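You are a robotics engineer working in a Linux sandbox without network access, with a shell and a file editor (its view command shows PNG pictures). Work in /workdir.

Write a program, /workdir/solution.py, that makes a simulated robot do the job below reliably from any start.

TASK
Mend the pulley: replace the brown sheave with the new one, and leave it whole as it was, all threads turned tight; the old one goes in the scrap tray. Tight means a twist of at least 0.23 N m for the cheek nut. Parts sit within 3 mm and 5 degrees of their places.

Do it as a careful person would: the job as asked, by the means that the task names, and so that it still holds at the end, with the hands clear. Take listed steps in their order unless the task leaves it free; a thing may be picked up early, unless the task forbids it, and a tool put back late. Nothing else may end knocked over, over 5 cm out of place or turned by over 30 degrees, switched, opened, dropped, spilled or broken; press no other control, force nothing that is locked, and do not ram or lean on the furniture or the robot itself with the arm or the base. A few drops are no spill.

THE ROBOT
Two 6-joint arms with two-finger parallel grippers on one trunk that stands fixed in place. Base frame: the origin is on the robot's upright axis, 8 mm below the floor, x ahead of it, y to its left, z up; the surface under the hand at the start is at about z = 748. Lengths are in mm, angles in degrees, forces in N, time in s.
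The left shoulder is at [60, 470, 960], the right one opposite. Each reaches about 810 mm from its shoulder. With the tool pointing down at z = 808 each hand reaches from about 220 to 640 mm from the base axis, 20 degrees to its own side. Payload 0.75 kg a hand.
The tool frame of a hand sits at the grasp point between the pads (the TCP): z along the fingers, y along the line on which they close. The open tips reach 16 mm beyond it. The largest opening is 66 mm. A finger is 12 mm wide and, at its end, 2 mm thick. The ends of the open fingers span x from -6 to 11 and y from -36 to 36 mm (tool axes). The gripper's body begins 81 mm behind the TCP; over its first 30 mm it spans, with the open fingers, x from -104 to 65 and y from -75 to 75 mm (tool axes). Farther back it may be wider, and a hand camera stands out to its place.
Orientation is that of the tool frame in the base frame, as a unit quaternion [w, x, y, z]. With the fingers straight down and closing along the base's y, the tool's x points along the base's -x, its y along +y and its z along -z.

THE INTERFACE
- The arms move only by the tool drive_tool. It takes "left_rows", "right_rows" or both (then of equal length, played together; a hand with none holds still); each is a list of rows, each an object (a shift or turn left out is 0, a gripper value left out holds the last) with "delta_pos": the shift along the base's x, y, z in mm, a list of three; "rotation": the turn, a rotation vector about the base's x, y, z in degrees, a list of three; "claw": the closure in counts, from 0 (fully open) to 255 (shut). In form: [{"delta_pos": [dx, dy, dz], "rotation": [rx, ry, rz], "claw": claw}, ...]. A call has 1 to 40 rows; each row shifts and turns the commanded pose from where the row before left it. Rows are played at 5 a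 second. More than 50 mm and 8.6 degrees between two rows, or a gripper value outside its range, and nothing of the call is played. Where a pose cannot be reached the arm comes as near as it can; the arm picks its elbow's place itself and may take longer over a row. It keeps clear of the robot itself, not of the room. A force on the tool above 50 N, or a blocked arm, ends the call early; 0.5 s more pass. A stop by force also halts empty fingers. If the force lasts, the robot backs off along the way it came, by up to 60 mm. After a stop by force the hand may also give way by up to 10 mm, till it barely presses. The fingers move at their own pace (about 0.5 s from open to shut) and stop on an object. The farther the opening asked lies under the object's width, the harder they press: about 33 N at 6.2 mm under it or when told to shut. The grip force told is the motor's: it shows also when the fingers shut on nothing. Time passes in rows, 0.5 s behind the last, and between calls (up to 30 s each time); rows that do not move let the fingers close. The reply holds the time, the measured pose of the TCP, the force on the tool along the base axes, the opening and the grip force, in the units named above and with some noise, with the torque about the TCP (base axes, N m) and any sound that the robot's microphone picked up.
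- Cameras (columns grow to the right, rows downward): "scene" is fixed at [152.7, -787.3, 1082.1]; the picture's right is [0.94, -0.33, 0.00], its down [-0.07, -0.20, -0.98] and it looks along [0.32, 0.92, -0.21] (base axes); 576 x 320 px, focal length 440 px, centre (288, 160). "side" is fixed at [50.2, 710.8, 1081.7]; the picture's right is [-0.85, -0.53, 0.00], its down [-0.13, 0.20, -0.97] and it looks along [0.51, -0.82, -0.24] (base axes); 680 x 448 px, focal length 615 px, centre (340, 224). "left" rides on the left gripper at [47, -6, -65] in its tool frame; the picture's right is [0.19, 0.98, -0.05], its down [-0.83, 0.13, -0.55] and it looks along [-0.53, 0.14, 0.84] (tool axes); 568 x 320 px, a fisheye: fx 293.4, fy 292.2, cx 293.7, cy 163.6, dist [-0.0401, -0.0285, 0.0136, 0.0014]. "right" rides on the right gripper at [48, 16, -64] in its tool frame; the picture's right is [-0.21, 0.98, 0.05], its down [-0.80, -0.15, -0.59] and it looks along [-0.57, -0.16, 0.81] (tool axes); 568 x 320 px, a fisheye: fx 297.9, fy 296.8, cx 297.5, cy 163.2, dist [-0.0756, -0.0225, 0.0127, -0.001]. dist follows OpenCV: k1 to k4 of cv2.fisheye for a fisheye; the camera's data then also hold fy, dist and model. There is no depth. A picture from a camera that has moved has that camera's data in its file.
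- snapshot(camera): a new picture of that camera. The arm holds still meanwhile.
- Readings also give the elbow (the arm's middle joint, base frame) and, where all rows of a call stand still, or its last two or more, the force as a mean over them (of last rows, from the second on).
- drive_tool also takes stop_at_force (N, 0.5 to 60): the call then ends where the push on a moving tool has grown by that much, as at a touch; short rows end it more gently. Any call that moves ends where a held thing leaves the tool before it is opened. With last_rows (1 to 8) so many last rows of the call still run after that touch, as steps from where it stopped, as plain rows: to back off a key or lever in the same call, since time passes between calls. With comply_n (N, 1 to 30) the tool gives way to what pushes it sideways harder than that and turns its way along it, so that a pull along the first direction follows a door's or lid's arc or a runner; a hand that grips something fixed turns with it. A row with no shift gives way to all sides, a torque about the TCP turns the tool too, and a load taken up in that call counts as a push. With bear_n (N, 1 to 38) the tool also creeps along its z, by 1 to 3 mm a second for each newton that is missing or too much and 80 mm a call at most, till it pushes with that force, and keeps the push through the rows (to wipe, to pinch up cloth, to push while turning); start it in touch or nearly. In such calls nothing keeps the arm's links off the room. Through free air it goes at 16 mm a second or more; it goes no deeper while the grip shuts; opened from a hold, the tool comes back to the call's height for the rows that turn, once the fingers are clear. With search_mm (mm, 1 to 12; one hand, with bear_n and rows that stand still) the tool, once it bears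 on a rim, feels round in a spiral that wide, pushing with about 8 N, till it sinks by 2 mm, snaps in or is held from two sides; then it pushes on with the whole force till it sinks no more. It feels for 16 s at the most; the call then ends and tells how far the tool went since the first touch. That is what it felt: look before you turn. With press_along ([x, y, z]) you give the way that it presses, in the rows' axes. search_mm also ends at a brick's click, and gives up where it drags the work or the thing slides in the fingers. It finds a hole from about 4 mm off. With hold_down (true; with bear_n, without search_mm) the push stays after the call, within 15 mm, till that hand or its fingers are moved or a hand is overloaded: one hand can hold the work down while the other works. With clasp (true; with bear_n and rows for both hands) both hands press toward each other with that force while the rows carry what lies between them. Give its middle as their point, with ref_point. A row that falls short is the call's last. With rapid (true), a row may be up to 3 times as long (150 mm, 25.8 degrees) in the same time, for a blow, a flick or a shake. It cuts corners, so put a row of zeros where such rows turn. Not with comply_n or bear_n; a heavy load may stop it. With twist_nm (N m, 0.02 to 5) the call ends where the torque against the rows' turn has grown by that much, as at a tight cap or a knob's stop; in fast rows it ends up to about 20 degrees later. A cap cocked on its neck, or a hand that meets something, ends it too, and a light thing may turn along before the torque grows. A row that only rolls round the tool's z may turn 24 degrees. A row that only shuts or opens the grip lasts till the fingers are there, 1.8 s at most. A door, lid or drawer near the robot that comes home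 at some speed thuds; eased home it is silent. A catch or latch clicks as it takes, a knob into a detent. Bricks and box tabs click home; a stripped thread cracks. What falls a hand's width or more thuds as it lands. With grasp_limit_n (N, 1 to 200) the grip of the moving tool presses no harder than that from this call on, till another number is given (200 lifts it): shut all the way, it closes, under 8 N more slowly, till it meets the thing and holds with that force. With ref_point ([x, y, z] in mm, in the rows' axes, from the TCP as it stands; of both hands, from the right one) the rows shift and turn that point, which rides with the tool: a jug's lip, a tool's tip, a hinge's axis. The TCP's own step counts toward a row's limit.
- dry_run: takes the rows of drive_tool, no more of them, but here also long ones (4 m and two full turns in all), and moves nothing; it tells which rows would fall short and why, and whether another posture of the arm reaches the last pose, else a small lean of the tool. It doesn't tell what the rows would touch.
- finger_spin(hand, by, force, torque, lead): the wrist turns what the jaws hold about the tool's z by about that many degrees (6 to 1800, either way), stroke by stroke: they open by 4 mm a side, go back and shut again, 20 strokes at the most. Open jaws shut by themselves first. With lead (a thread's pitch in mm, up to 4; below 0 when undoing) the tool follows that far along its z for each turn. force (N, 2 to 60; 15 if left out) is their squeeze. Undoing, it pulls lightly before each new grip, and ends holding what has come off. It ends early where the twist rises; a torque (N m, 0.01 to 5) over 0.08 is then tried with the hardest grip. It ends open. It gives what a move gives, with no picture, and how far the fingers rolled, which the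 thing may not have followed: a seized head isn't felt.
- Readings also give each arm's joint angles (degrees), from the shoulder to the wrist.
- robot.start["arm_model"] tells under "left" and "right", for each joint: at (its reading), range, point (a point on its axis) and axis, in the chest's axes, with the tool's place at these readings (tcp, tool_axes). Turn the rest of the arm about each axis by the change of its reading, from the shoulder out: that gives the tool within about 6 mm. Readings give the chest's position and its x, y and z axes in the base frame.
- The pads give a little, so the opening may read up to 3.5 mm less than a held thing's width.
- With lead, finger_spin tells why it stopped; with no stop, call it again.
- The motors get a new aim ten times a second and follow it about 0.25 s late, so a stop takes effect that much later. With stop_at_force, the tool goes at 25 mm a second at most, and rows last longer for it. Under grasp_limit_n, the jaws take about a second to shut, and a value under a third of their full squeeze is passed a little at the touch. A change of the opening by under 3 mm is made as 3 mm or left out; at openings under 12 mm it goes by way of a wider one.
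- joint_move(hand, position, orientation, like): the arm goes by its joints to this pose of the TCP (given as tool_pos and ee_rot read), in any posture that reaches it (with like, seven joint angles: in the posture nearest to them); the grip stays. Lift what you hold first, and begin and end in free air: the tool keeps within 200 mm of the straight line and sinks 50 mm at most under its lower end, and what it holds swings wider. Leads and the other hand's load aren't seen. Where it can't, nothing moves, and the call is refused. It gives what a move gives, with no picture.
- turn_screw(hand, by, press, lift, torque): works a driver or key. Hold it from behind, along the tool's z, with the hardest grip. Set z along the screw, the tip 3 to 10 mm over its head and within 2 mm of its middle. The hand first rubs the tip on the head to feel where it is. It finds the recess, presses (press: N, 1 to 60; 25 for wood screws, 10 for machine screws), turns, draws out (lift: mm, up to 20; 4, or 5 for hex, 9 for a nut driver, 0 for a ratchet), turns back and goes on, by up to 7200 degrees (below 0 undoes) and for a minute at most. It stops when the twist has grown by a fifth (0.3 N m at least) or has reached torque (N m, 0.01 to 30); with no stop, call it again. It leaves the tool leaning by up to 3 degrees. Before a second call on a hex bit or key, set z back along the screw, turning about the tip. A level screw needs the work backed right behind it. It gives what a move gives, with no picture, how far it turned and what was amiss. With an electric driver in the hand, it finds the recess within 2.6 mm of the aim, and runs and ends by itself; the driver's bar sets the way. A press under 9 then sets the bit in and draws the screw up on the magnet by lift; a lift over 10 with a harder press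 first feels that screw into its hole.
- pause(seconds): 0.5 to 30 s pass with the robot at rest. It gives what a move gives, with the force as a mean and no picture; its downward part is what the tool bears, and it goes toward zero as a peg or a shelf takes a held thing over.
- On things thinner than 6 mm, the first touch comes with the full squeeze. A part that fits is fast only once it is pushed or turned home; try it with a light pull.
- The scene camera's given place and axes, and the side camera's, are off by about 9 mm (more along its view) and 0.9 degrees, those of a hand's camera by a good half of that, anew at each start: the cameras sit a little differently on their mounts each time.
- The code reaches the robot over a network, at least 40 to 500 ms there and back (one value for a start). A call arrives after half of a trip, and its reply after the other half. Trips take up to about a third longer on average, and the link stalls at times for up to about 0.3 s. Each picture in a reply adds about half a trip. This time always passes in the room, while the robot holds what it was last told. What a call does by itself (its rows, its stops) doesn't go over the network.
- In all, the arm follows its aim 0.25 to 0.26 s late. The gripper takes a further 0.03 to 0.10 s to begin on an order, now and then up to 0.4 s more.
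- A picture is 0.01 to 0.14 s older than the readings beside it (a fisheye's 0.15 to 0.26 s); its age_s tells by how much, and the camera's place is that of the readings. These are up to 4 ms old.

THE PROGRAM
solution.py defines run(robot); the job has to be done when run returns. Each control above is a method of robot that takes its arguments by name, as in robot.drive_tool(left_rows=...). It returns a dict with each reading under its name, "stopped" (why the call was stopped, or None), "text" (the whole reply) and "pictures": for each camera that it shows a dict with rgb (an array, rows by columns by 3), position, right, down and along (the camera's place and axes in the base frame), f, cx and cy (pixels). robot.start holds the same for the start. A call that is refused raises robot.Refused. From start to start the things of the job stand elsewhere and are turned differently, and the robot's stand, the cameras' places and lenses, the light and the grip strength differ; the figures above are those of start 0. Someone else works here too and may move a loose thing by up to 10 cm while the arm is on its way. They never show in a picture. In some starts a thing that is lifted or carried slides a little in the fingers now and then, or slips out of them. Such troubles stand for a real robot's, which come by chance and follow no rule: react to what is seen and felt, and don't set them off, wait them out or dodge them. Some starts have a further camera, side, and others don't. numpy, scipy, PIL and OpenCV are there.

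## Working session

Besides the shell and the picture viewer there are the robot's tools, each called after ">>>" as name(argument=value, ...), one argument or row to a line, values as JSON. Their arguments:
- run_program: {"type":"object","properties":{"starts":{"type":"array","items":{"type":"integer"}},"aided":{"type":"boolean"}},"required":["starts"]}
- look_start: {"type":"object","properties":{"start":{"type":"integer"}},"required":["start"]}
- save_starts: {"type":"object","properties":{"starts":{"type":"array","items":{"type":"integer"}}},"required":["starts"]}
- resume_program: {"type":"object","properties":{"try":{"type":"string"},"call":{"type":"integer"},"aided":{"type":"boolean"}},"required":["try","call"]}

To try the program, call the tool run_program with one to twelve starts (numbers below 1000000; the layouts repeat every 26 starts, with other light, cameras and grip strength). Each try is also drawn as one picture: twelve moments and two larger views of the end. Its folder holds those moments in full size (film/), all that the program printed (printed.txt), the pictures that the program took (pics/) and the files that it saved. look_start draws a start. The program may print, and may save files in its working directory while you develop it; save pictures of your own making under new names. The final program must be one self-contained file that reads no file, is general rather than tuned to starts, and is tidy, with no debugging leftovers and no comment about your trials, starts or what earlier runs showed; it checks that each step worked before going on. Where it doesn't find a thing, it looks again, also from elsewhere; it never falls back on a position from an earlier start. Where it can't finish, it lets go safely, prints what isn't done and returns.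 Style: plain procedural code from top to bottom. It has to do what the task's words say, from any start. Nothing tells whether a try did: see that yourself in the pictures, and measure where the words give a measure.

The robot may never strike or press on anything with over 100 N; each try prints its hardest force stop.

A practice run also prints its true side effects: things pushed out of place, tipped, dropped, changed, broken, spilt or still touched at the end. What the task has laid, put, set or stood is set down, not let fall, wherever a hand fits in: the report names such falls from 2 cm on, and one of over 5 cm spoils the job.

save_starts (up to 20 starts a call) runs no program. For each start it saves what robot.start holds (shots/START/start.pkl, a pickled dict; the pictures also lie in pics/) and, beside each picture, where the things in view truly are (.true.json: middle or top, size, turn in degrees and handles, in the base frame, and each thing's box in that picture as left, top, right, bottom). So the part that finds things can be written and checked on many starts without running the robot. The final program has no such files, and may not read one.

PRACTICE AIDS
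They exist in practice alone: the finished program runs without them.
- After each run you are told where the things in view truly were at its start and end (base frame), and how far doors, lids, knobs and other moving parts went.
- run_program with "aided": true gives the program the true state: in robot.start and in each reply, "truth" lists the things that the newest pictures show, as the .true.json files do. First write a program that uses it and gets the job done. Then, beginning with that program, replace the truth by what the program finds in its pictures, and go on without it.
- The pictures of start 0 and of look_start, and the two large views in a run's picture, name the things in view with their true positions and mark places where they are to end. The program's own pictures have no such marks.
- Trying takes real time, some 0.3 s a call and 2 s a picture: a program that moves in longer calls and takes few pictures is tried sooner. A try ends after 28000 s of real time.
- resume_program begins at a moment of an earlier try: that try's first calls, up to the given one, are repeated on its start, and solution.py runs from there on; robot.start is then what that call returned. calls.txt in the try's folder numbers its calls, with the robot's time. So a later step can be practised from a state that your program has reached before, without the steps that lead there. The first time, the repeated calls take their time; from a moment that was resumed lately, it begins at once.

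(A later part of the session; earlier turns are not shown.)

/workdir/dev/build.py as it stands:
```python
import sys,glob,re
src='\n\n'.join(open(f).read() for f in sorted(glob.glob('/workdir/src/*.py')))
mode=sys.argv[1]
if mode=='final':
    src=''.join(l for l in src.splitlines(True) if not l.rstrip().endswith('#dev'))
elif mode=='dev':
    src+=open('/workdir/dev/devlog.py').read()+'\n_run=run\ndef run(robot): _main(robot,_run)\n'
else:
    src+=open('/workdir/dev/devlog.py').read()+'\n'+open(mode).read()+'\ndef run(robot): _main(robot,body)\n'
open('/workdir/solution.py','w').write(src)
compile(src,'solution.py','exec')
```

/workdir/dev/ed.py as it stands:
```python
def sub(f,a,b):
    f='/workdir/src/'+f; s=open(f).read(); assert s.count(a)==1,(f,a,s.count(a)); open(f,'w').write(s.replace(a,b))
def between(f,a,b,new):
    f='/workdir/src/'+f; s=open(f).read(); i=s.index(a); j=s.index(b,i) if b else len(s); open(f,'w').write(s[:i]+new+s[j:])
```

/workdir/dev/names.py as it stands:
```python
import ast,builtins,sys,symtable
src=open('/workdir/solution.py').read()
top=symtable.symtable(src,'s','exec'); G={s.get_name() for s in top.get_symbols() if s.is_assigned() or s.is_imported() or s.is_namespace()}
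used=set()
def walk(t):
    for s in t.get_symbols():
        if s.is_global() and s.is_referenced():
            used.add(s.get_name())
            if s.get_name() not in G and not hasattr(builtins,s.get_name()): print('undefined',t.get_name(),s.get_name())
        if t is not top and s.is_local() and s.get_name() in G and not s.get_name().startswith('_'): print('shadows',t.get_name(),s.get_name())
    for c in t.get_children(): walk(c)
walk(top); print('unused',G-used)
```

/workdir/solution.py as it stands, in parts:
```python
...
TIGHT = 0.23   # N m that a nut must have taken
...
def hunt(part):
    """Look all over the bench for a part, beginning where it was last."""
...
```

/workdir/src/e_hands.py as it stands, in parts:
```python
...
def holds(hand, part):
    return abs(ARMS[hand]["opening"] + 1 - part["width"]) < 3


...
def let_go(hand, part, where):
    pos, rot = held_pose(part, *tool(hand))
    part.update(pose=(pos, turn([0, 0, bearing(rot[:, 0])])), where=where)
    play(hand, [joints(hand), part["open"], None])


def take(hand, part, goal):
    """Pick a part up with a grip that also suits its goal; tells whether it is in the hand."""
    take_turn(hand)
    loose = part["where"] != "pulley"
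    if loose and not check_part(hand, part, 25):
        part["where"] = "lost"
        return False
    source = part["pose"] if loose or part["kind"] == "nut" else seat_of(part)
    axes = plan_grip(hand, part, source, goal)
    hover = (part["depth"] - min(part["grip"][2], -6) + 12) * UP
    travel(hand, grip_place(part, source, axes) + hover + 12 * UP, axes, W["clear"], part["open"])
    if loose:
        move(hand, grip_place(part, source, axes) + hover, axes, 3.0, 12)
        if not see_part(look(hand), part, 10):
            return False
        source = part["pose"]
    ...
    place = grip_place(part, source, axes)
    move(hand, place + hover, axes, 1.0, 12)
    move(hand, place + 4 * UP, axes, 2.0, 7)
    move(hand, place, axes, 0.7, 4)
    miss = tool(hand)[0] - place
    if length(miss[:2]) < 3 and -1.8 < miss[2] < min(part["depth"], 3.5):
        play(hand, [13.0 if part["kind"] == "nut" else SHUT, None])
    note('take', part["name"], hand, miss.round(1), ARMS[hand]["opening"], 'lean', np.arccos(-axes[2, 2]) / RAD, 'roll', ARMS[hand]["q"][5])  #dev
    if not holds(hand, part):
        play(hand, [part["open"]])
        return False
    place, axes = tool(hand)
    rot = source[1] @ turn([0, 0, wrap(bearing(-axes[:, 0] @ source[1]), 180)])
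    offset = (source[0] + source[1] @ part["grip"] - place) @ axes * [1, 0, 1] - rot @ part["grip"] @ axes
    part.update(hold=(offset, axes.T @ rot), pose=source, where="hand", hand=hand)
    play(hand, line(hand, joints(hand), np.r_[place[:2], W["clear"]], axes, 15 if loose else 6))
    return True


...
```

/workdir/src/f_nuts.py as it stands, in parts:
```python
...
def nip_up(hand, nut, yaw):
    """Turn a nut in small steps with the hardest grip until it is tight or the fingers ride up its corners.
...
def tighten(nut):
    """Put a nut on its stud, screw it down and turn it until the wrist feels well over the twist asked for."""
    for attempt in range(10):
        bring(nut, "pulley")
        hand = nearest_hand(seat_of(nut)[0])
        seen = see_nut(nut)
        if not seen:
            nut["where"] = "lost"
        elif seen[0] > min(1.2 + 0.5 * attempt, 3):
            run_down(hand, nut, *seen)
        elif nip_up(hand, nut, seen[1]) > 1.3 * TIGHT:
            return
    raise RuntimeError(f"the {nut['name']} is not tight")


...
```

View /workdir/runs/028_start1011/film.png

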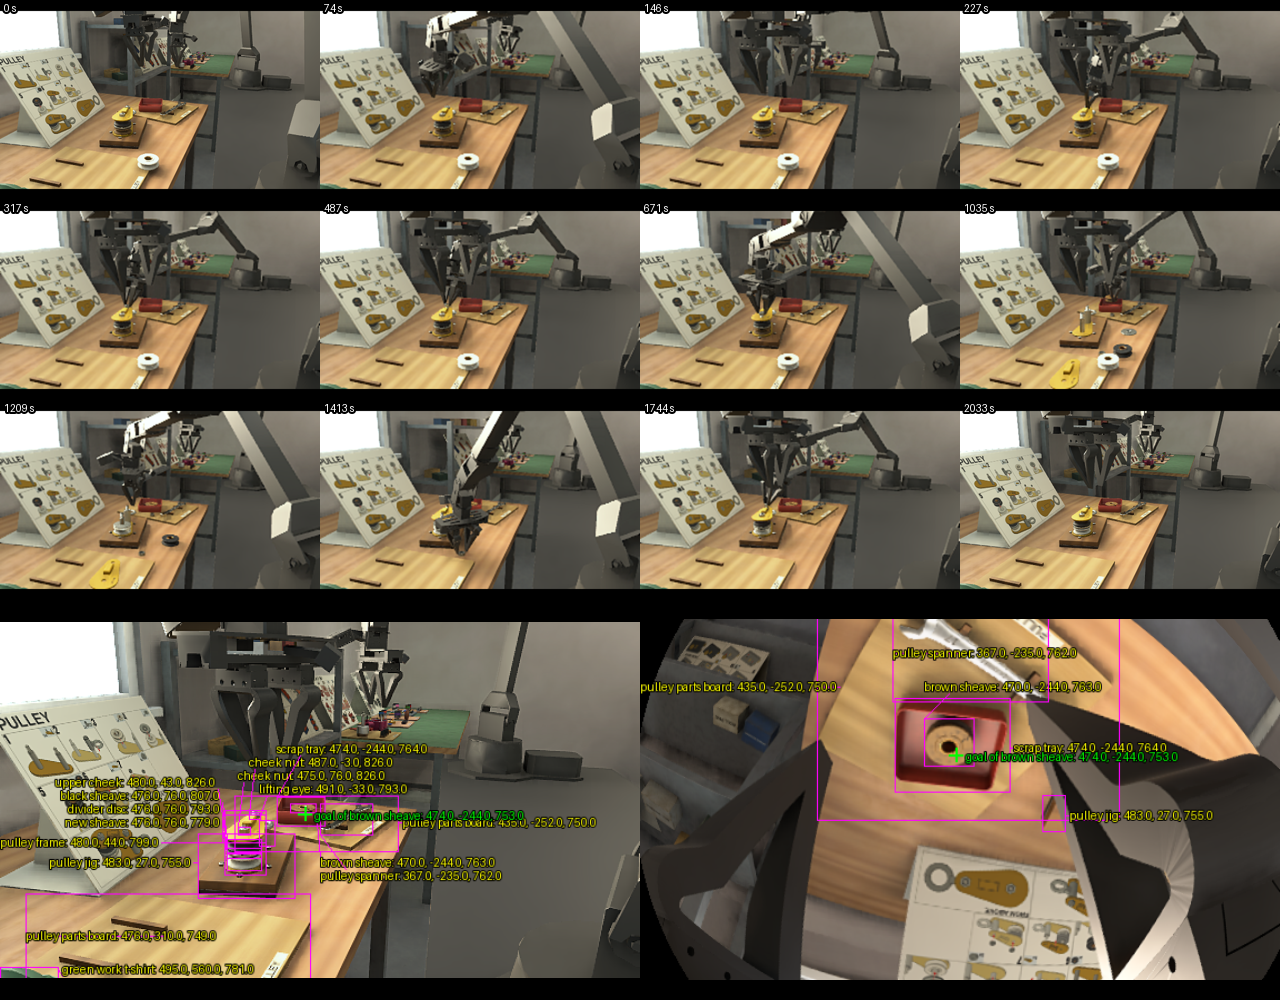

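```bash
cd /workdir && python3 - <<'EOF'
import sys
sys.path.insert(0,'dev')
from ed import *
sub('f_nuts.py','''        elif nip_up(hand, nut, seen[1]) > 1.3 * TIGHT:
            return
''','''        else:
            twist = nip_up(hand, nut, seen[1])
            if twist > 1.3 * TIGHT:
                print(f"The {nut['name']} is tight at {twist:.2f} N m.")
                return
''')
sub('e_hands.py','''    if not holds(hand, part):
        return let_go(hand, part, "lost")
''','''    if not holds(hand, part):
        print(f"The {part['name']} slipped from the fingers.")
        return let_go(hand, part, "lost")
''')
sub('e_hands.py','''            part["where"] = "lost"
            hunt(part)
''','''            print(f"The {part['name']} is not where it should be; searching for it.")
            part["where"] = "lost"
            hunt(part)
''')
EOF
python3 dev/build.py final && python3 dev/names.py | grep -v shadows; diff dev/final_v1.py solution.py; awk 'length>125 {print FILENAME": "FNR": "length}' solution.py; cp solution.py dev/final_v2.py; cp -r src dev/src_bak10
```

```text
unused {'run'}
1193a1194
>         print(f"The {part['name']} slipped from the fingers.")
1217a1219
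>             print(f"The {part['name']} is not where it should be; searching for it.")
1400,1401c1402,1406
<         elif nip_up(hand, nut, seen[1]) > 1.3 * TIGHT:
<             return
---
>         else:
>             twist = nip_up(hand, nut, seen[1])
>             if twist > 1.3 * TIGHT:
>                 print(f"The {nut['name']} is tight at {twist:.2f} N m.")
>                 return
solution.py: 1078: 128
```

>>> run_program(
  starts=[1012,1013,1014,1015,1016,1017,1018,1019,1020,1021,1022,1023],
)

```text
start 1012: the program ran to its end; ended at 1210 s after 735 calls; force stops 0; side effects: none; picture: runs/029_start1012/film.png
truly, at the start (base frame, mm): new sheave middle [316.0, 213.0, 762.0], turned -35.0 degrees; divider disc middle [488.0, 131.0, 801.0], turned -94.0 degrees; black sheave middle [488.0, 131.0, 815.0], turned -94.0 degrees; lifting eye middle [480.0, 22.0, 801.0], turned -94.0 degrees; upper cheek middle [486.0, 98.0, 833.0], turned -94.0 degrees; cheek nut middle [488.0, 131.0, 835.0], turned 92.0 degrees; cheek nut middle [482.0, 51.0, 837.0], turned -144.0 degrees; brown sheave middle [488.0, 131.0, 787.0], turned -94.0 degrees; pulley scrap top [578.0, -199.0, 761.0], turned -110.0 degrees; pulley spanner middle [468.0, -201.0, 770.0], turned -78.0 degrees; pulley frame middle [486.0, 98.0, 807.0], turned -94.0 degrees; pulley parts board middle [536.0, -186.0, 757.0], turned -78.0 degrees; pulley jig middle [485.0, 81.0, 762.0], turned -94.0 degrees; scrap tray middle [578.0, -199.0, 772.0], turned -110.0 degrees; pulley parts board middle [460.0, 365.0, 756.0], turned -90.0 degrees
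truly, at the end (base frame, mm): new sheave middle [490.0, 130.0, 787.0], turned 32.0 degrees; divider disc middle [490.0, 130.0, 801.0], turned -88.0 degrees; black sheave middle [490.0, 130.0, 815.0], turned -95.0 degrees; lifting eye middle [479.0, 21.0, 801.0], turned -96.0 degrees; upper cheek middle [487.0, 98.0, 833.0], turned -96.0 degrees; cheek nut middle [490.0, 130.0, 834.0], turned -152.0 degrees; cheek nut middle [482.0, 50.0, 834.0], turned 134.0 degrees; brown sheave middle [578.0, -197.0, 771.0], turned -166.0 degrees; pulley scrap top [578.0, -199.0, 761.0], turned -110.0 degrees; pulley spanner middle [468.0, -201.0, 770.0], turned -78.0 degrees; pulley parts board middle [460.0, 365.0, 756.0], turned -90.0 degrees; green work t-shirt middle [445.0, 627.0, 789.0], its own corners (two of the hem, then the upper outer ends) [[307.0, 661.0, 750.0], [444.0, 645.0, 749.0], [365.0, 545.0, 751.0], [371.0, 700.0, 749.0]], the middle of its top edge [585.0, 628.0, 757.0], 13% lying open; pulley parts board middle [536.0, -186.0, 757.0], turned -78.0 degrees; scrap tray middle [578.0, -199.0, 772.0], turned -110.0 degrees; pulley frame middle [487.0, 98.0, 807.0], turned -96.0 degrees; pulley jig middle [485.0, 81.0, 762.0], turned -95.0 degrees
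The nut over the sheaves is tight at 0.49 N m.
The nut by the eye is tight at 0.49 N m.
The pulley is mended.

start 1013: the program ran to its end; ended at 1344 s after 810 calls; force stops 0; side effects: none; picture: runs/029_start1013/film.png
truly, at the start (base frame, mm): new sheave middle [323.0, 265.0, 750.0], turned 78.0 degrees; divider disc middle [477.0, 63.0, 784.0], turned -101.0 degrees; black sheave middle [477.0, 63.0, 798.0], turned -101.0 degrees; lifting eye middle [456.0, -44.0, 784.0], turned -101.0 degrees; upper cheek middle [471.0, 31.0, 816.0], turned -101.0 degrees; cheek nut middle [477.0, 63.0, 817.0], turned -101.0 degrees; cheek nut middle [462.0, -15.0, 817.0], turned 24.0 degrees; brown sheave middle [477.0, 63.0, 770.0], turned -101.0 degrees; pulley scrap top [531.0, -276.0, 744.0], turned -29.0 degrees; pulley frame middle [471.0, 31.0, 790.0], turned -101.0 degrees; pulley jig middle [468.0, 15.0, 745.0], turned -101.0 degrees; pulley spanner middle [405.0, -282.0, 753.0], turned -89.0 degrees; pulley parts board middle [475.0, -281.0, 740.0], turned -90.0 degrees; scrap tray middle [531.0, -276.0, 755.0], turned -29.0 degrees; pulley parts board middle [398.0, 280.0, 739.0], turned -90.0 degrees
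truly, at the end (base frame, mm): new sheave middle [479.0, 64.0, 770.0], turned 75.0 degrees; divider disc middle [479.0, 64.0, 784.0], turned -102.0 degrees; black sheave middle [479.0, 64.0, 798.0], turned -96.0 degrees; lifting eye middle [456.0, -43.0, 784.0], turned -102.0 degrees; upper cheek middle [471.0, 32.0, 816.0], turned -103.0 degrees; cheek nut middle [479.0, 64.0, 817.0], turned -80.0 degrees; cheek nut middle [462.0, -14.0, 817.0], turned -175.0 degrees; brown sheave middle [532.0, -275.0, 754.0], turned -145.0 degrees; pulley scrap top [531.0, -276.0, 744.0], turned -29.0 degrees; pulley spanner middle [405.0, -282.0, 753.0], turned -89.0 degrees; pulley parts board middle [398.0, 280.0, 739.0], turned -90.0 degrees; green work t-shirt middle [401.0, 535.0, 772.0], its own corners (two of the hem, then the upper outer ends) [[262.0, 567.0, 733.0], [400.0, 553.0, 732.0], [322.0, 451.0, 734.0], [325.0, 607.0, 732.0]], the middle of its top edge [541.0, 538.0, 740.0], 13% lying open; pulley parts board middle [475.0, -281.0, 740.0], turned -90.0 degrees; scrap tray middle [531.0, -276.0, 755.0], turned -29.0 degrees; pulley frame middle [472.0, 32.0, 790.0], turned -102.0 degrees; pulley jig middle [468.0, 15.0, 745.0], turned -101.0 degrees
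The nut over the sheaves is tight at 0.52 N m.
The nut by the eye is tight at 0.49 N m.
The pulley is mended.

start 1014: the program ran to its end; ended at 2659 s after 1566 calls; force stops 0; side effects: none; picture: runs/029_start1014/film.png
truly, at the start (base frame, mm): new sheave middle [366.0, 234.0, 767.0], turned 169.0 degrees; divider disc middle [479.0, 71.0, 801.0], turned -90.0 degrees; black sheave middle [479.0, 71.0, 815.0], turned -90.0 degrees; lifting eye middle [479.0, -38.0, 801.0], turned -90.0 degrees; upper cheek middle [479.0, 39.0, 833.0], turned -90.0 degrees; cheek nut middle [479.0, 71.0, 834.0], turned -90.0 degrees; cheek nut middle [479.0, -9.0, 834.0], turned -90.0 degrees; brown sheave middle [479.0, 71.0, 787.0], turned -90.0 degrees; pulley scrap top [551.0, -238.0, 761.0], turned -89.0 degrees; pulley spanner middle [441.0, -246.0, 769.0], turned -81.0 degrees; pulley frame middle [479.0, 39.0, 807.0], turned -90.0 degrees; pulley jig middle [479.0, 22.0, 762.0], turned -90.0 degrees; pulley parts board middle [510.0, -236.0, 757.0], turned -81.0 degrees; scrap tray middle [551.0, -238.0, 772.0], turned -89.0 degrees; pulley parts board middle [480.0, 322.0, 756.0], turned -88.0 degrees
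truly, at the end (base frame, mm): new sheave middle [480.0, 72.0, 787.0], turned 156.0 degrees; divider disc middle [480.0, 72.0, 801.0], turned -20.0 degrees; black sheave middle [480.0, 71.0, 815.0], turned -88.0 degrees; lifting eye middle [478.0, -38.0, 801.0], turned -90.0 degrees; upper cheek middle [479.0, 39.0, 833.0], turned -91.0 degrees; cheek nut middle [480.0, 72.0, 834.0], turned 87.0 degrees; cheek nut middle [478.0, -8.0, 834.0], turned -109.0 degrees; brown sheave middle [549.0, -236.0, 771.0], turned -136.0 degrees; pulley scrap top [552.0, -238.0, 761.0], turned -89.0 degrees; pulley spanner middle [441.0, -246.0, 769.0], turned -81.0 degrees; pulley parts board middle [480.0, 322.0, 756.0], turned -88.0 degrees; pulley parts board middle [510.0, -236.0, 757.0], turned -81.0 degrees; green work t-shirt middle [451.0, 568.0, 789.0], its own corners (two of the hem, then the upper outer ends) [[313.0, 604.0, 749.0], [450.0, 586.0, 749.0], [369.0, 486.0, 750.0], [377.0, 642.0, 749.0]], the middle of its top edge [591.0, 567.0, 757.0], 13% lying open; scrap tray middle [552.0, -238.0, 772.0], turned -89.0 degrees; pulley frame middle [479.0, 39.0, 807.0], turned -91.0 degrees; pulley jig middle [479.0, 22.0, 762.0], turned -90.0 degrees
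The divider slipped from the fingers.
The divider is not where it should be; searching for it.
The divider is not where it should be; searching for it.
The divider slipped from the fingers.
The divider is not where it should be; searching for it.
The divider slipped from the fingers.
The divider is not where it should be; searching for it.
The divider slipped from the fingers.
The divider is not where it should be; searching for it.
The nut over the sheaves is tight at 0.47 N m.
The nut by the eye is tight at 0.43 N m.
The pulley is mended.

start 1015: the program ran to its end; ended at 1453 s after 826 calls; force stops 0; side effects: none; picture: runs/029_start1015/film.png
truly, at the start (base frame, mm): new sheave middle [322.0, 237.0, 766.0], turned -140.0 degrees; divider disc middle [441.0, 37.0, 800.0], turned -71.0 degrees; black sheave middle [441.0, 37.0, 814.0], turned -71.0 degrees; lifting eye middle [477.0, -67.0, 800.0], turned -71.0 degrees; upper cheek middle [452.0, 6.0, 832.0], turned -71.0 degrees; cheek nut middle [441.0, 37.0, 833.0], turned -71.0 degrees; cheek nut middle [467.0, -39.0, 833.0], turned -71.0 degrees; brown sheave middle [441.0, 37.0, 786.0], turned -71.0 degrees; pulley scrap top [462.0, -272.0, 760.0], turned 20.0 degrees; pulley frame middle [452.0, 6.0, 806.0], turned -71.0 degrees; pulley jig middle [458.0, -10.0, 761.0], turned -71.0 degrees; pulley parts board middle [438.0, 251.0, 755.0], turned -87.0 degrees; pulley spanner middle [360.0, -306.0, 768.0], turned -84.0 degrees; scrap tray middle [462.0, -272.0, 771.0], turned 20.0 degrees; pulley parts board middle [430.0, -299.0, 756.0], turned -84.0 degrees; leaflet middle [734.0, 39.0, 879.0], turned -87.0 degrees
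truly, at the end (base frame, mm): new sheave middle [451.0, 45.0, 786.0], turned -150.0 degrees; divider disc middle [452.0, 45.0, 800.0], turned -81.0 degrees; black sheave middle [452.0, 45.0, 814.0], turned -80.0 degrees; lifting eye middle [484.0, -59.0, 800.0], turned -73.0 degrees; upper cheek middle [461.0, 15.0, 832.0], turned -72.0 degrees; cheek nut middle [451.0, 45.0, 833.0], turned -52.0 degrees; cheek nut middle [475.0, -31.0, 833.0], turned -115.0 degrees; brown sheave middle [465.0, -271.0, 770.0], turned -88.0 degrees; pulley scrap top [462.0, -271.0, 760.0], turned 20.0 degrees; pulley spanner middle [360.0, -306.0, 768.0], turned -84.0 degrees; pulley parts board middle [430.0, -299.0, 756.0], turned -84.0 degrees; scrap tray middle [462.0, -271.0, 771.0], turned 20.0 degrees; pulley parts board middle [439.0, 251.0, 755.0], turned -87.0 degrees; green work t-shirt middle [454.0, 524.0, 788.0], its own corners (two of the hem, then the upper outer ends) [[318.0, 569.0, 748.0], [454.0, 542.0, 748.0], [368.0, 448.0, 749.0], [385.0, 603.0, 748.0]], the middle of its top edge [593.0, 514.0, 756.0], 13% lying open; pulley frame middle [461.0, 14.0, 806.0], turned -73.0 degrees; pulley jig middle [466.0, -1.0, 761.0], turned -71.0 degrees
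The divider slipped from the fingers.
The nut over the sheaves is tight at 0.57 N m.
The nut by the eye is tight at 0.61 N m.
The pulley is mended.

start 1016: the program ran to its end; ended at 924 s after 497 calls; force stops 0; side effects: wj pulley divider was dropped, not set down; picture: runs/029_start1016/film.png
truly, at the start (base frame, mm): new sheave middle [465.0, 155.0, 757.0], turned 66.0 degrees; divider disc middle [440.0, -78.0, 791.0], turned -84.0 degrees; black sheave middle [440.0, -78.0, 805.0], turned -84.0 degrees; lifting eye middle [451.0, -187.0, 791.0], turned -84.0 degrees; upper cheek middle [443.0, -111.0, 823.0], turned -84.0 degrees; cheek nut middle [440.0, -78.0, 826.0], turned 147.0 degrees; cheek nut middle [448.0, -158.0, 825.0], turned 108.0 degrees; brown sheave middle [440.0, -78.0, 777.0], turned -84.0 degrees; pulley scrap top [430.0, -395.0, 751.0], turned -145.0 degrees; pulley parts board middle [462.0, 150.0, 746.0], turned -87.0 degrees; pulley frame middle [443.0, -111.0, 797.0], turned -84.0 degrees; pulley jig middle [445.0, -128.0, 752.0], turned -84.0 degrees; pulley spanner middle [323.0, -411.0, 760.0], turned -90.0 degrees; scrap tray middle [430.0, -395.0, 762.0], turned -145.0 degrees; pulley parts board middle [394.0, -411.0, 747.0], turned -90.0 degrees; green work t-shirt middle [479.0, 415.0, 779.0], its own corners (two of the hem, then the upper outer ends) [[347.0, 469.0, 739.0], [481.0, 433.0, 739.0], [387.0, 345.0, 740.0], [416.0, 499.0, 739.0]], the middle of its top edge [617.0, 394.0, 747.0], 13% lying open
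truly, at the end (base frame, mm): new sheave middle [440.0, -78.0, 777.0], turned 20.0 degrees; divider disc middle [498.0, -408.0, 781.0], turned -10.0 degrees; black sheave middle [570.0, -206.0, 748.0], turned -108.0 degrees; lifting eye middle [451.0, -187.0, 791.0], turned -85.0 degrees; upper cheek middle [309.0, -183.0, 745.0], turned -85.0 degrees; cheek nut middle [379.0, -328.0, 751.0], turned 116.0 degrees; cheek nut middle [310.0, -86.0, 742.0], turned 146.0 degrees; brown sheave middle [431.0, -394.0, 761.0], turned -159.0 degrees; pulley scrap top [433.0, -395.0, 751.0], turned -145.0 degrees; pulley spanner middle [323.0, -411.0, 760.0], turned -90.0 degrees; pulley parts board middle [394.0, -411.0, 747.0], turned -90.0 degrees; scrap tray middle [433.0, -395.0, 762.0], turned -145.0 degrees; pulley parts board middle [462.0, 150.0, 746.0], turned -87.0 degrees; green work t-shirt middle [480.0, 414.0, 779.0], its own corners (two of the hem, then the upper outer ends) [[347.0, 469.0, 739.0], [481.0, 433.0, 739.0], [387.0, 345.0, 741.0], [416.0, 499.0, 739.0]], the middle of its top edge [617.0, 394.0, 747.0], 13% lying open; pulley frame middle [444.0, -110.0, 797.0], turned -84.0 degrees; pulley jig middle [445.0, -128.0, 752.0], turned -84.0 degrees
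The divider slipped from the fingers.
The divider is not where it should be; searching for it.
The divider slipped from the fingers.
The divider is not where it should be; searching for it.
Not finished: the divider was not found. Still to do: build the pulley up with the new sheave; tighten the nuts; line up the lifting eye.

start 1017: the program ran to its end; ended at 1607 s after 860 calls; force stops 0; side effects: none; picture: runs/029_start1017/film.png
truly, at the start (base frame, mm): new sheave middle [323.0, 260.0, 758.0], turned 53.0 degrees; divider disc middle [449.0, 86.0, 792.0], turned -83.0 degrees; black sheave middle [449.0, 86.0, 806.0], turned -83.0 degrees; lifting eye middle [462.0, -23.0, 792.0], turned -83.0 degrees; upper cheek middle [453.0, 53.0, 824.0], turned -83.0 degrees; cheek nut middle [449.0, 86.0, 825.0], turned -83.0 degrees; cheek nut middle [458.0, 6.0, 827.0], turned -19.0 degrees; brown sheave middle [449.0, 86.0, 778.0], turned -83.0 degrees; pulley scrap top [515.0, -200.0, 752.0], turned -44.0 degrees; pulley frame middle [453.0, 53.0, 798.0], turned -83.0 degrees; pulley jig middle [455.0, 36.0, 753.0], turned -83.0 degrees; pulley spanner middle [398.0, -247.0, 761.0], turned -76.0 degrees; scrap tray middle [515.0, -200.0, 763.0], turned -44.0 degrees; pulley parts board middle [466.0, -230.0, 748.0], turned -76.0 degrees; pulley parts board middle [416.0, 282.0, 747.0], turned -83.0 degrees; leaflet middle [711.0, 56.0, 872.0], turned -84.0 degrees
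truly, at the end (base frame, mm): new sheave middle [450.0, 87.0, 778.0], turned 46.0 degrees; divider disc middle [450.0, 87.0, 792.0], turned -98.0 degrees; black sheave middle [450.0, 87.0, 806.0], turned -92.0 degrees; lifting eye middle [461.0, -23.0, 792.0], turned -85.0 degrees; upper cheek middle [454.0, 54.0, 824.0], turned -84.0 degrees; cheek nut middle [450.0, 86.0, 825.0], turned -27.0 degrees; cheek nut middle [458.0, 7.0, 825.0], turned 35.0 degrees; brown sheave middle [515.0, -200.0, 762.0], turned -137.0 degrees; pulley scrap top [515.0, -200.0, 752.0], turned -44.0 degrees; pulley spanner middle [398.0, -247.0, 761.0], turned -76.0 degrees; pulley parts board middle [416.0, 282.0, 747.0], turned -83.0 degrees; pulley parts board middle [466.0, -230.0, 748.0], turned -76.0 degrees; green work t-shirt middle [363.0, 581.0, 780.0], its own corners (two of the hem, then the upper outer ends) [[223.0, 608.0, 741.0], [362.0, 599.0, 740.0], [287.0, 495.0, 742.0], [285.0, 651.0, 740.0]], the middle of its top edge [503.0, 589.0, 748.0], 13% lying open; scrap tray middle [515.0, -200.0, 763.0], turned -44.0 degrees; pulley frame middle [453.0, 54.0, 798.0], turned -84.0 degrees; pulley jig middle [455.0, 36.0, 753.0], turned -83.0 degrees
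The divider slipped from the fingers.
The divider is not where it should be; searching for it.
The nut over the sheaves is not where it should be; searching for it.
The nut over the sheaves is tight at 0.56 N m.
The nut by the eye is tight at 0.46 N m.
The pulley is mended.

start 1018: the program ran to its end; ended at 1011 s after 662 calls; force stops 0; side effects: none; picture: runs/029_start1018/film.png
truly, at the start (base frame, mm): new sheave middle [327.0, 193.0, 751.0], turned -148.0 degrees; divider disc middle [427.0, -40.0, 785.0], turned -76.0 degrees; black sheave middle [427.0, -40.0, 799.0], turned -76.0 degrees; lifting eye middle [454.0, -146.0, 785.0], turned -76.0 degrees; upper cheek middle [435.0, -72.0, 817.0], turned -76.0 degrees; cheek nut middle [427.0, -40.0, 818.0], turned -76.0 degrees; cheek nut middle [447.0, -118.0, 818.0], turned -76.0 degrees; brown sheave middle [427.0, -40.0, 771.0], turned -76.0 degrees; pulley scrap top [493.0, -366.0, 745.0], turned 174.0 degrees; pulley spanner middle [369.0, -357.0, 753.0], turned -96.0 degrees; pulley parts board middle [439.0, -365.0, 741.0], turned -96.0 degrees; scrap tray middle [493.0, -366.0, 756.0], turned 174.0 degrees; pulley frame middle [435.0, -72.0, 791.0], turned -76.0 degrees; pulley jig middle [439.0, -88.0, 746.0], turned -76.0 degrees; pulley parts board middle [442.0, 198.0, 740.0], turned -88.0 degrees; leaflet middle [727.0, -163.0, 864.0], turned -85.0 degrees
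truly, at the end (base frame, mm): new sheave middle [428.0, -40.0, 771.0], turned -166.0 degrees; divider disc middle [428.0, -40.0, 785.0], turned -73.0 degrees; black sheave middle [428.0, -40.0, 799.0], turned -89.0 degrees; lifting eye middle [452.0, -146.0, 785.0], turned -79.0 degrees; upper cheek middle [435.0, -71.0, 817.0], turned -78.0 degrees; cheek nut middle [428.0, -40.0, 818.0], turned 174.0 degrees; cheek nut middle [446.0, -118.0, 818.0], turned 43.0 degrees; brown sheave middle [491.0, -365.0, 755.0], turned -66.0 degrees; pulley scrap top [493.0, -366.0, 745.0], turned 174.0 degrees; pulley spanner middle [369.0, -357.0, 753.0], turned -96.0 degrees; pulley parts board middle [442.0, 198.0, 740.0], turned -88.0 degrees; pulley parts board middle [439.0, -365.0, 741.0], turned -96.0 degrees; scrap tray middle [493.0, -366.0, 756.0], turned 174.0 degrees; green work t-shirt middle [443.0, 469.0, 773.0], its own corners (two of the hem, then the upper outer ends) [[307.0, 513.0, 733.0], [443.0, 488.0, 733.0], [357.0, 393.0, 734.0], [373.0, 548.0, 733.0]], the middle of its top edge [582.0, 460.0, 741.0], 13% lying open; pulley frame middle [435.0, -71.0, 791.0], turned -77.0 degrees; pulley jig middle [439.0, -88.0, 746.0], turned -76.0 degrees
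The nut over the sheaves is tight at 0.51 N m.
The nut by the eye is tight at 0.62 N m.
The pulley is mended.

start 1019: the program ran to its end; ended at 1301 s after 792 calls; force stops 0; side effects: none; picture: runs/029_start1019/film.png
truly, at the start (base frame, mm): new sheave middle [455.0, 225.0, 752.0], turned 171.0 degrees; divider disc middle [491.0, 104.0, 786.0], turned -89.0 degrees; black sheave middle [491.0, 104.0, 800.0], turned -89.0 degrees; lifting eye middle [492.0, -6.0, 786.0], turned -89.0 degrees; upper cheek middle [492.0, 71.0, 818.0], turned -89.0 degrees; cheek nut middle [491.0, 104.0, 819.0], turned -89.0 degrees; cheek nut middle [492.0, 24.0, 819.0], turned -89.0 degrees; brown sheave middle [491.0, 104.0, 772.0], turned -89.0 degrees; pulley scrap top [482.0, -192.0, 746.0], turned 76.0 degrees; pulley spanner middle [380.0, -194.0, 754.0], turned -96.0 degrees; pulley parts board middle [450.0, -201.0, 742.0], turned -96.0 degrees; scrap tray middle [482.0, -192.0, 757.0], turned 76.0 degrees; pulley parts board middle [487.0, 324.0, 741.0], turned -100.0 degrees; pulley frame middle [492.0, 71.0, 792.0], turned -89.0 degrees; pulley jig middle [492.0, 54.0, 747.0], turned -89.0 degrees
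truly, at the end (base frame, mm): new sheave middle [493.0, 103.0, 772.0], turned 158.0 degrees; divider disc middle [493.0, 103.0, 786.0], turned -76.0 degrees; black sheave middle [493.0, 103.0, 800.0], turned -85.0 degrees; lifting eye middle [492.0, -6.0, 786.0], turned -90.0 degrees; upper cheek middle [493.0, 70.0, 818.0], turned -91.0 degrees; cheek nut middle [493.0, 103.0, 819.0], turned -99.0 degrees; cheek nut middle [492.0, 23.0, 819.0], turned 99.0 degrees; brown sheave middle [482.0, -190.0, 756.0], turned -143.0 degrees; pulley scrap top [482.0, -192.0, 746.0], turned 76.0 degrees; pulley spanner middle [380.0, -194.0, 754.0], turned -96.0 degrees; pulley parts board middle [450.0, -201.0, 742.0], turned -96.0 degrees; scrap tray middle [482.0, -192.0, 757.0], turned 76.0 degrees; pulley parts board middle [487.0, 323.0, 741.0], turned -100.0 degrees; green work t-shirt middle [517.0, 603.0, 774.0], its own corners (two of the hem, then the upper outer ends) [[384.0, 655.0, 734.0], [519.0, 621.0, 734.0], [427.0, 531.0, 735.0], [452.0, 685.0, 734.0]], the middle of its top edge [656.0, 585.0, 742.0], 13% lying open; pulley frame middle [493.0, 71.0, 792.0], turned -91.0 degrees; pulley jig middle [492.0, 54.0, 747.0], turned -89.0 degrees
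The nut over the sheaves is tight at 0.56 N m.
The nut by the eye is tight at 0.49 N m.
The pulley is mended.

start 1020: the program ran to its end; ended at 1231 s after 763 calls; force stops 0; side effects: none; picture: runs/029_start1020/film.png
truly, at the start (base frame, mm): new sheave middle [360.0, 309.0, 768.0], turned 120.0 degrees; divider disc middle [466.0, 124.0, 802.0], turned -79.0 degrees; black sheave middle [466.0, 124.0, 816.0], turned -79.0 degrees; lifting eye middle [486.0, 16.0, 802.0], turned -79.0 degrees; upper cheek middle [472.0, 92.0, 835.0], turned -79.0 degrees; cheek nut middle [466.0, 124.0, 837.0], turned 100.0 degrees; cheek nut middle [481.0, 45.0, 837.0], turned -65.0 degrees; brown sheave middle [466.0, 124.0, 788.0], turned -79.0 degrees; pulley scrap top [523.0, -187.0, 762.0], turned -111.0 degrees; pulley parts board middle [465.0, 345.0, 758.0], turned -94.0 degrees; pulley frame middle [472.0, 92.0, 808.0], turned -79.0 degrees; pulley jig middle [475.0, 75.0, 764.0], turned -79.0 degrees; pulley spanner middle [390.0, -211.0, 771.0], turned -85.0 degrees; pulley parts board middle [460.0, -204.0, 759.0], turned -85.0 degrees; green work t-shirt middle [473.0, 613.0, 790.0], its own corners (two of the hem, then the upper outer ends) [[338.0, 657.0, 751.0], [474.0, 631.0, 750.0], [387.0, 537.0, 752.0], [404.0, 692.0, 750.0]], the middle of its top edge [613.0, 603.0, 758.0], 13% lying open; scrap tray middle [523.0, -187.0, 773.0], turned -111.0 degrees
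truly, at the end (base frame, mm): new sheave middle [467.0, 124.0, 788.0], turned 101.0 degrees; divider disc middle [467.0, 124.0, 802.0], turned -99.0 degrees; black sheave middle [467.0, 124.0, 816.0], turned -94.0 degrees; lifting eye middle [485.0, 16.0, 802.0], turned -81.0 degrees; upper cheek middle [473.0, 92.0, 835.0], turned -81.0 degrees; cheek nut middle [467.0, 124.0, 835.0], turned 162.0 degrees; cheek nut middle [480.0, 45.0, 835.0], turned -148.0 degrees; brown sheave middle [523.0, -185.0, 772.0], turned -133.0 degrees; pulley scrap top [523.0, -187.0, 762.0], turned -111.0 degrees; pulley spanner middle [390.0, -211.0, 771.0], turned -85.0 degrees; pulley parts board middle [460.0, -204.0, 759.0], turned -85.0 degrees; pulley parts board middle [466.0, 345.0, 758.0], turned -94.0 degrees; scrap tray middle [523.0, -187.0, 773.0], turned -111.0 degrees; green work t-shirt middle [473.0, 613.0, 790.0], its own corners (two of the hem, then the upper outer ends) [[338.0, 657.0, 751.0], [474.0, 631.0, 750.0], [387.0, 537.0, 752.0], [404.0, 692.0, 750.0]], the middle of its top edge [613.0, 603.0, 758.0], 13% lying open; pulley frame middle [473.0, 92.0, 808.0], turned -81.0 degrees; pulley jig middle [475.0, 75.0, 764.0], turned -79.0 degrees
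The divider slipped from the fingers.
The divider is not where it should be; searching for it.
The divider slipped from the fingers.
The divider is not where it should be; searching for it.
The nut over the sheaves is tight at 0.40 N m.
The nut by the eye is tight at 0.41 N m.
The pulley is mended.

start 1021: the program ran to its end; ended at 1220 s after 723 calls; force stops 0; side effects: none; picture: runs/029_start1021/film.png
truly, at the start (base frame, mm): new sheave middle [471.0, 88.0, 754.0], turned -29.0 degrees; divider disc middle [508.0, -55.0, 788.0], turned -92.0 degrees; black sheave middle [508.0, -55.0, 802.0], turned -92.0 degrees; lifting eye middle [504.0, -165.0, 788.0], turned -92.0 degrees; upper cheek middle [507.0, -88.0, 820.0], turned -92.0 degrees; cheek nut middle [508.0, -55.0, 823.0], turned -101.0 degrees; cheek nut middle [505.0, -135.0, 823.0], turned -150.0 degrees; brown sheave middle [508.0, -55.0, 774.0], turned -92.0 degrees; pulley scrap top [558.0, -364.0, 748.0], turned -97.0 degrees; pulley parts board middle [477.0, 180.0, 743.0], turned -95.0 degrees; pulley frame middle [507.0, -88.0, 794.0], turned -92.0 degrees; pulley jig middle [506.0, -105.0, 749.0], turned -92.0 degrees; pulley spanner middle [424.0, -369.0, 756.0], turned -93.0 degrees; pulley parts board middle [494.0, -373.0, 744.0], turned -93.0 degrees; scrap tray middle [558.0, -364.0, 759.0], turned -97.0 degrees
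truly, at the end (base frame, mm): new sheave middle [509.0, -56.0, 774.0], turned -65.0 degrees; divider disc middle [509.0, -56.0, 788.0], turned -100.0 degrees; black sheave middle [509.0, -56.0, 802.0], turned -100.0 degrees; lifting eye middle [504.0, -165.0, 788.0], turned -92.0 degrees; upper cheek middle [508.0, -88.0, 820.0], turned -94.0 degrees; cheek nut middle [509.0, -56.0, 821.0], turned -56.0 degrees; cheek nut middle [504.0, -135.0, 821.0], turned -3.0 degrees; brown sheave middle [559.0, -369.0, 758.0], turned -122.0 degrees; pulley scrap top [559.0, -369.0, 748.0], turned -97.0 degrees; pulley spanner middle [424.0, -369.0, 756.0], turned -93.0 degrees; pulley parts board middle [477.0, 180.0, 743.0], turned -95.0 degrees; pulley parts board middle [494.0, -373.0, 744.0], turned -93.0 degrees; scrap tray middle [559.0, -369.0, 759.0], turned -97.0 degrees; green work t-shirt middle [505.0, 450.0, 776.0], its own corners (two of the hem, then the upper outer ends) [[371.0, 500.0, 736.0], [506.0, 468.0, 736.0], [416.0, 378.0, 737.0], [439.0, 532.0, 736.0]], the middle of its top edge [644.0, 435.0, 744.0], 13% lying open; pulley frame middle [507.0, -88.0, 794.0], turned -93.0 degrees; pulley jig middle [506.0, -105.0, 749.0], turned -92.0 degrees
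The nut over the sheaves is tight at 0.54 N m.
The nut by the eye is tight at 0.48 N m.
The pulley is mended.

start 1022: the program ran to its end; ended at 1163 s after 711 calls; force stops 0; side effects: none; picture: runs/029_start1022/film.png
truly, at the start (base frame, mm): new sheave middle [335.0, 284.0, 757.0], turned -23.0 degrees; divider disc middle [464.0, 170.0, 791.0], turned -75.0 degrees; black sheave middle [464.0, 170.0, 805.0], turned -75.0 degrees; lifting eye middle [492.0, 64.0, 791.0], turned -75.0 degrees; upper cheek middle [472.0, 139.0, 823.0], turned -75.0 degrees; cheek nut middle [464.0, 170.0, 824.0], turned -75.0 degrees; cheek nut middle [484.0, 93.0, 824.0], turned -75.0 degrees; brown sheave middle [464.0, 170.0, 777.0], turned -75.0 degrees; pulley scrap top [501.0, -142.0, 751.0], turned 76.0 degrees; pulley spanner middle [401.0, -156.0, 760.0], turned -84.0 degrees; pulley parts board middle [471.0, -149.0, 747.0], turned -85.0 degrees; scrap tray middle [501.0, -142.0, 762.0], turned 76.0 degrees; pulley frame middle [472.0, 139.0, 797.0], turned -75.0 degrees; pulley jig middle [477.0, 123.0, 752.0], turned -75.0 degrees; pulley parts board middle [431.0, 405.0, 746.0], turned -81.0 degrees
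truly, at the end (base frame, mm): new sheave middle [465.0, 171.0, 777.0], turned -28.0 degrees; divider disc middle [466.0, 171.0, 791.0], turned -79.0 degrees; black sheave middle [466.0, 171.0, 805.0], turned -86.0 degrees; lifting eye middle [490.0, 65.0, 791.0], turned -78.0 degrees; upper cheek middle [473.0, 140.0, 823.0], turned -77.0 degrees; cheek nut middle [465.0, 171.0, 824.0], turned 103.0 degrees; cheek nut middle [484.0, 94.0, 824.0], turned 103.0 degrees; brown sheave middle [501.0, -141.0, 761.0], turned -90.0 degrees; pulley scrap top [502.0, -142.0, 751.0], turned 76.0 degrees; pulley spanner middle [401.0, -156.0, 760.0], turned -84.0 degrees; pulley parts board middle [431.0, 405.0, 746.0], turned -81.0 degrees; pulley parts board middle [471.0, -149.0, 747.0], turned -85.0 degrees; green work t-shirt middle [419.0, 659.0, 779.0], its own corners (two of the hem, then the upper outer ends) [[280.0, 690.0, 739.0], [418.0, 677.0, 739.0], [341.0, 575.0, 740.0], [342.0, 731.0, 739.0]], the middle of its top edge [559.0, 663.0, 747.0], 13% lying open; scrap tray middle [502.0, -142.0, 762.0], turned 76.0 degrees; pulley frame middle [473.0, 140.0, 797.0], turned -77.0 degrees; pulley jig middle [477.0, 123.0, 752.0], turned -75.0 degrees
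The upper sheave is not where it should be; searching for it.
The nut over the sheaves is tight at 0.46 N m.
The nut by the eye is tight at 0.49 N m.
The pulley is mended.

start 1023: the program ran to its end; ended at 1497 s after 806 calls; force stops 0; side effects: none; picture: runs/029_start1023/film.png
truly, at the start (base frame, mm): new sheave middle [408.0, 307.0, 755.0], turned 120.0 degrees; divider disc middle [466.0, 103.0, 789.0], turned -104.0 degrees; black sheave middle [466.0, 103.0, 803.0], turned -104.0 degrees; lifting eye middle [440.0, -4.0, 789.0], turned -104.0 degrees; upper cheek middle [459.0, 71.0, 821.0], turned -104.0 degrees; cheek nut middle [466.0, 103.0, 824.0], turned 121.0 degrees; cheek nut middle [447.0, 25.0, 822.0], turned -104.0 degrees; brown sheave middle [466.0, 103.0, 775.0], turned -104.0 degrees; pulley scrap top [485.0, -223.0, 749.0], turned -56.0 degrees; pulley parts board middle [466.0, 327.0, 744.0], turned -88.0 degrees; pulley frame middle [459.0, 71.0, 795.0], turned -104.0 degrees; pulley spanner middle [376.0, -230.0, 758.0], turned -92.0 degrees; pulley jig middle [455.0, 54.0, 750.0], turned -104.0 degrees; scrap tray middle [485.0, -223.0, 760.0], turned -56.0 degrees; pulley parts board middle [446.0, -232.0, 745.0], turned -92.0 degrees; green work t-shirt middle [432.0, 595.0, 777.0], its own corners (two of the hem, then the upper outer ends) [[295.0, 633.0, 738.0], [432.0, 613.0, 737.0], [350.0, 515.0, 739.0], [360.0, 671.0, 737.0]], the middle of its top edge [572.0, 592.0, 745.0], 13% lying open
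truly, at the end (base frame, mm): new sheave middle [468.0, 102.0, 775.0], turned 103.0 degrees; divider disc middle [468.0, 102.0, 789.0], turned -108.0 degrees; black sheave middle [468.0, 102.0, 803.0], turned -104.0 degrees; lifting eye middle [440.0, -4.0, 789.0], turned -105.0 degrees; upper cheek middle [459.0, 71.0, 821.0], turned -105.0 degrees; cheek nut middle [468.0, 102.0, 822.0], turned 155.0 degrees; cheek nut middle [447.0, 25.0, 822.0], turned 147.0 degrees; brown sheave middle [482.0, -222.0, 759.0], turned -153.0 degrees; pulley scrap top [485.0, -223.0, 749.0], turned -56.0 degrees; pulley spanner middle [376.0, -230.0, 758.0], turned -92.0 degrees; pulley parts board middle [446.0, -232.0, 745.0], turned -92.0 degrees; scrap tray middle [485.0, -223.0, 760.0], turned -56.0 degrees; pulley parts board middle [466.0, 327.0, 744.0], turned -88.0 degrees; green work t-shirt middle [432.0, 595.0, 777.0], its own corners (two of the hem, then the upper outer ends) [[295.0, 633.0, 738.0], [432.0, 613.0, 737.0], [350.0, 515.0, 739.0], [360.0, 671.0, 737.0]], the middle of its top edge [572.0, 592.0, 745.0], 13% lying open; pulley frame middle [459.0, 71.0, 795.0], turned -105.0 degrees; pulley jig middle [455.0, 54.0, 750.0], turned -104.0 degrees
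The nut over the sheaves is tight at 0.41 N m.
The nut by the eye is tight at 0.44 N m.
The pulley is mended.
```

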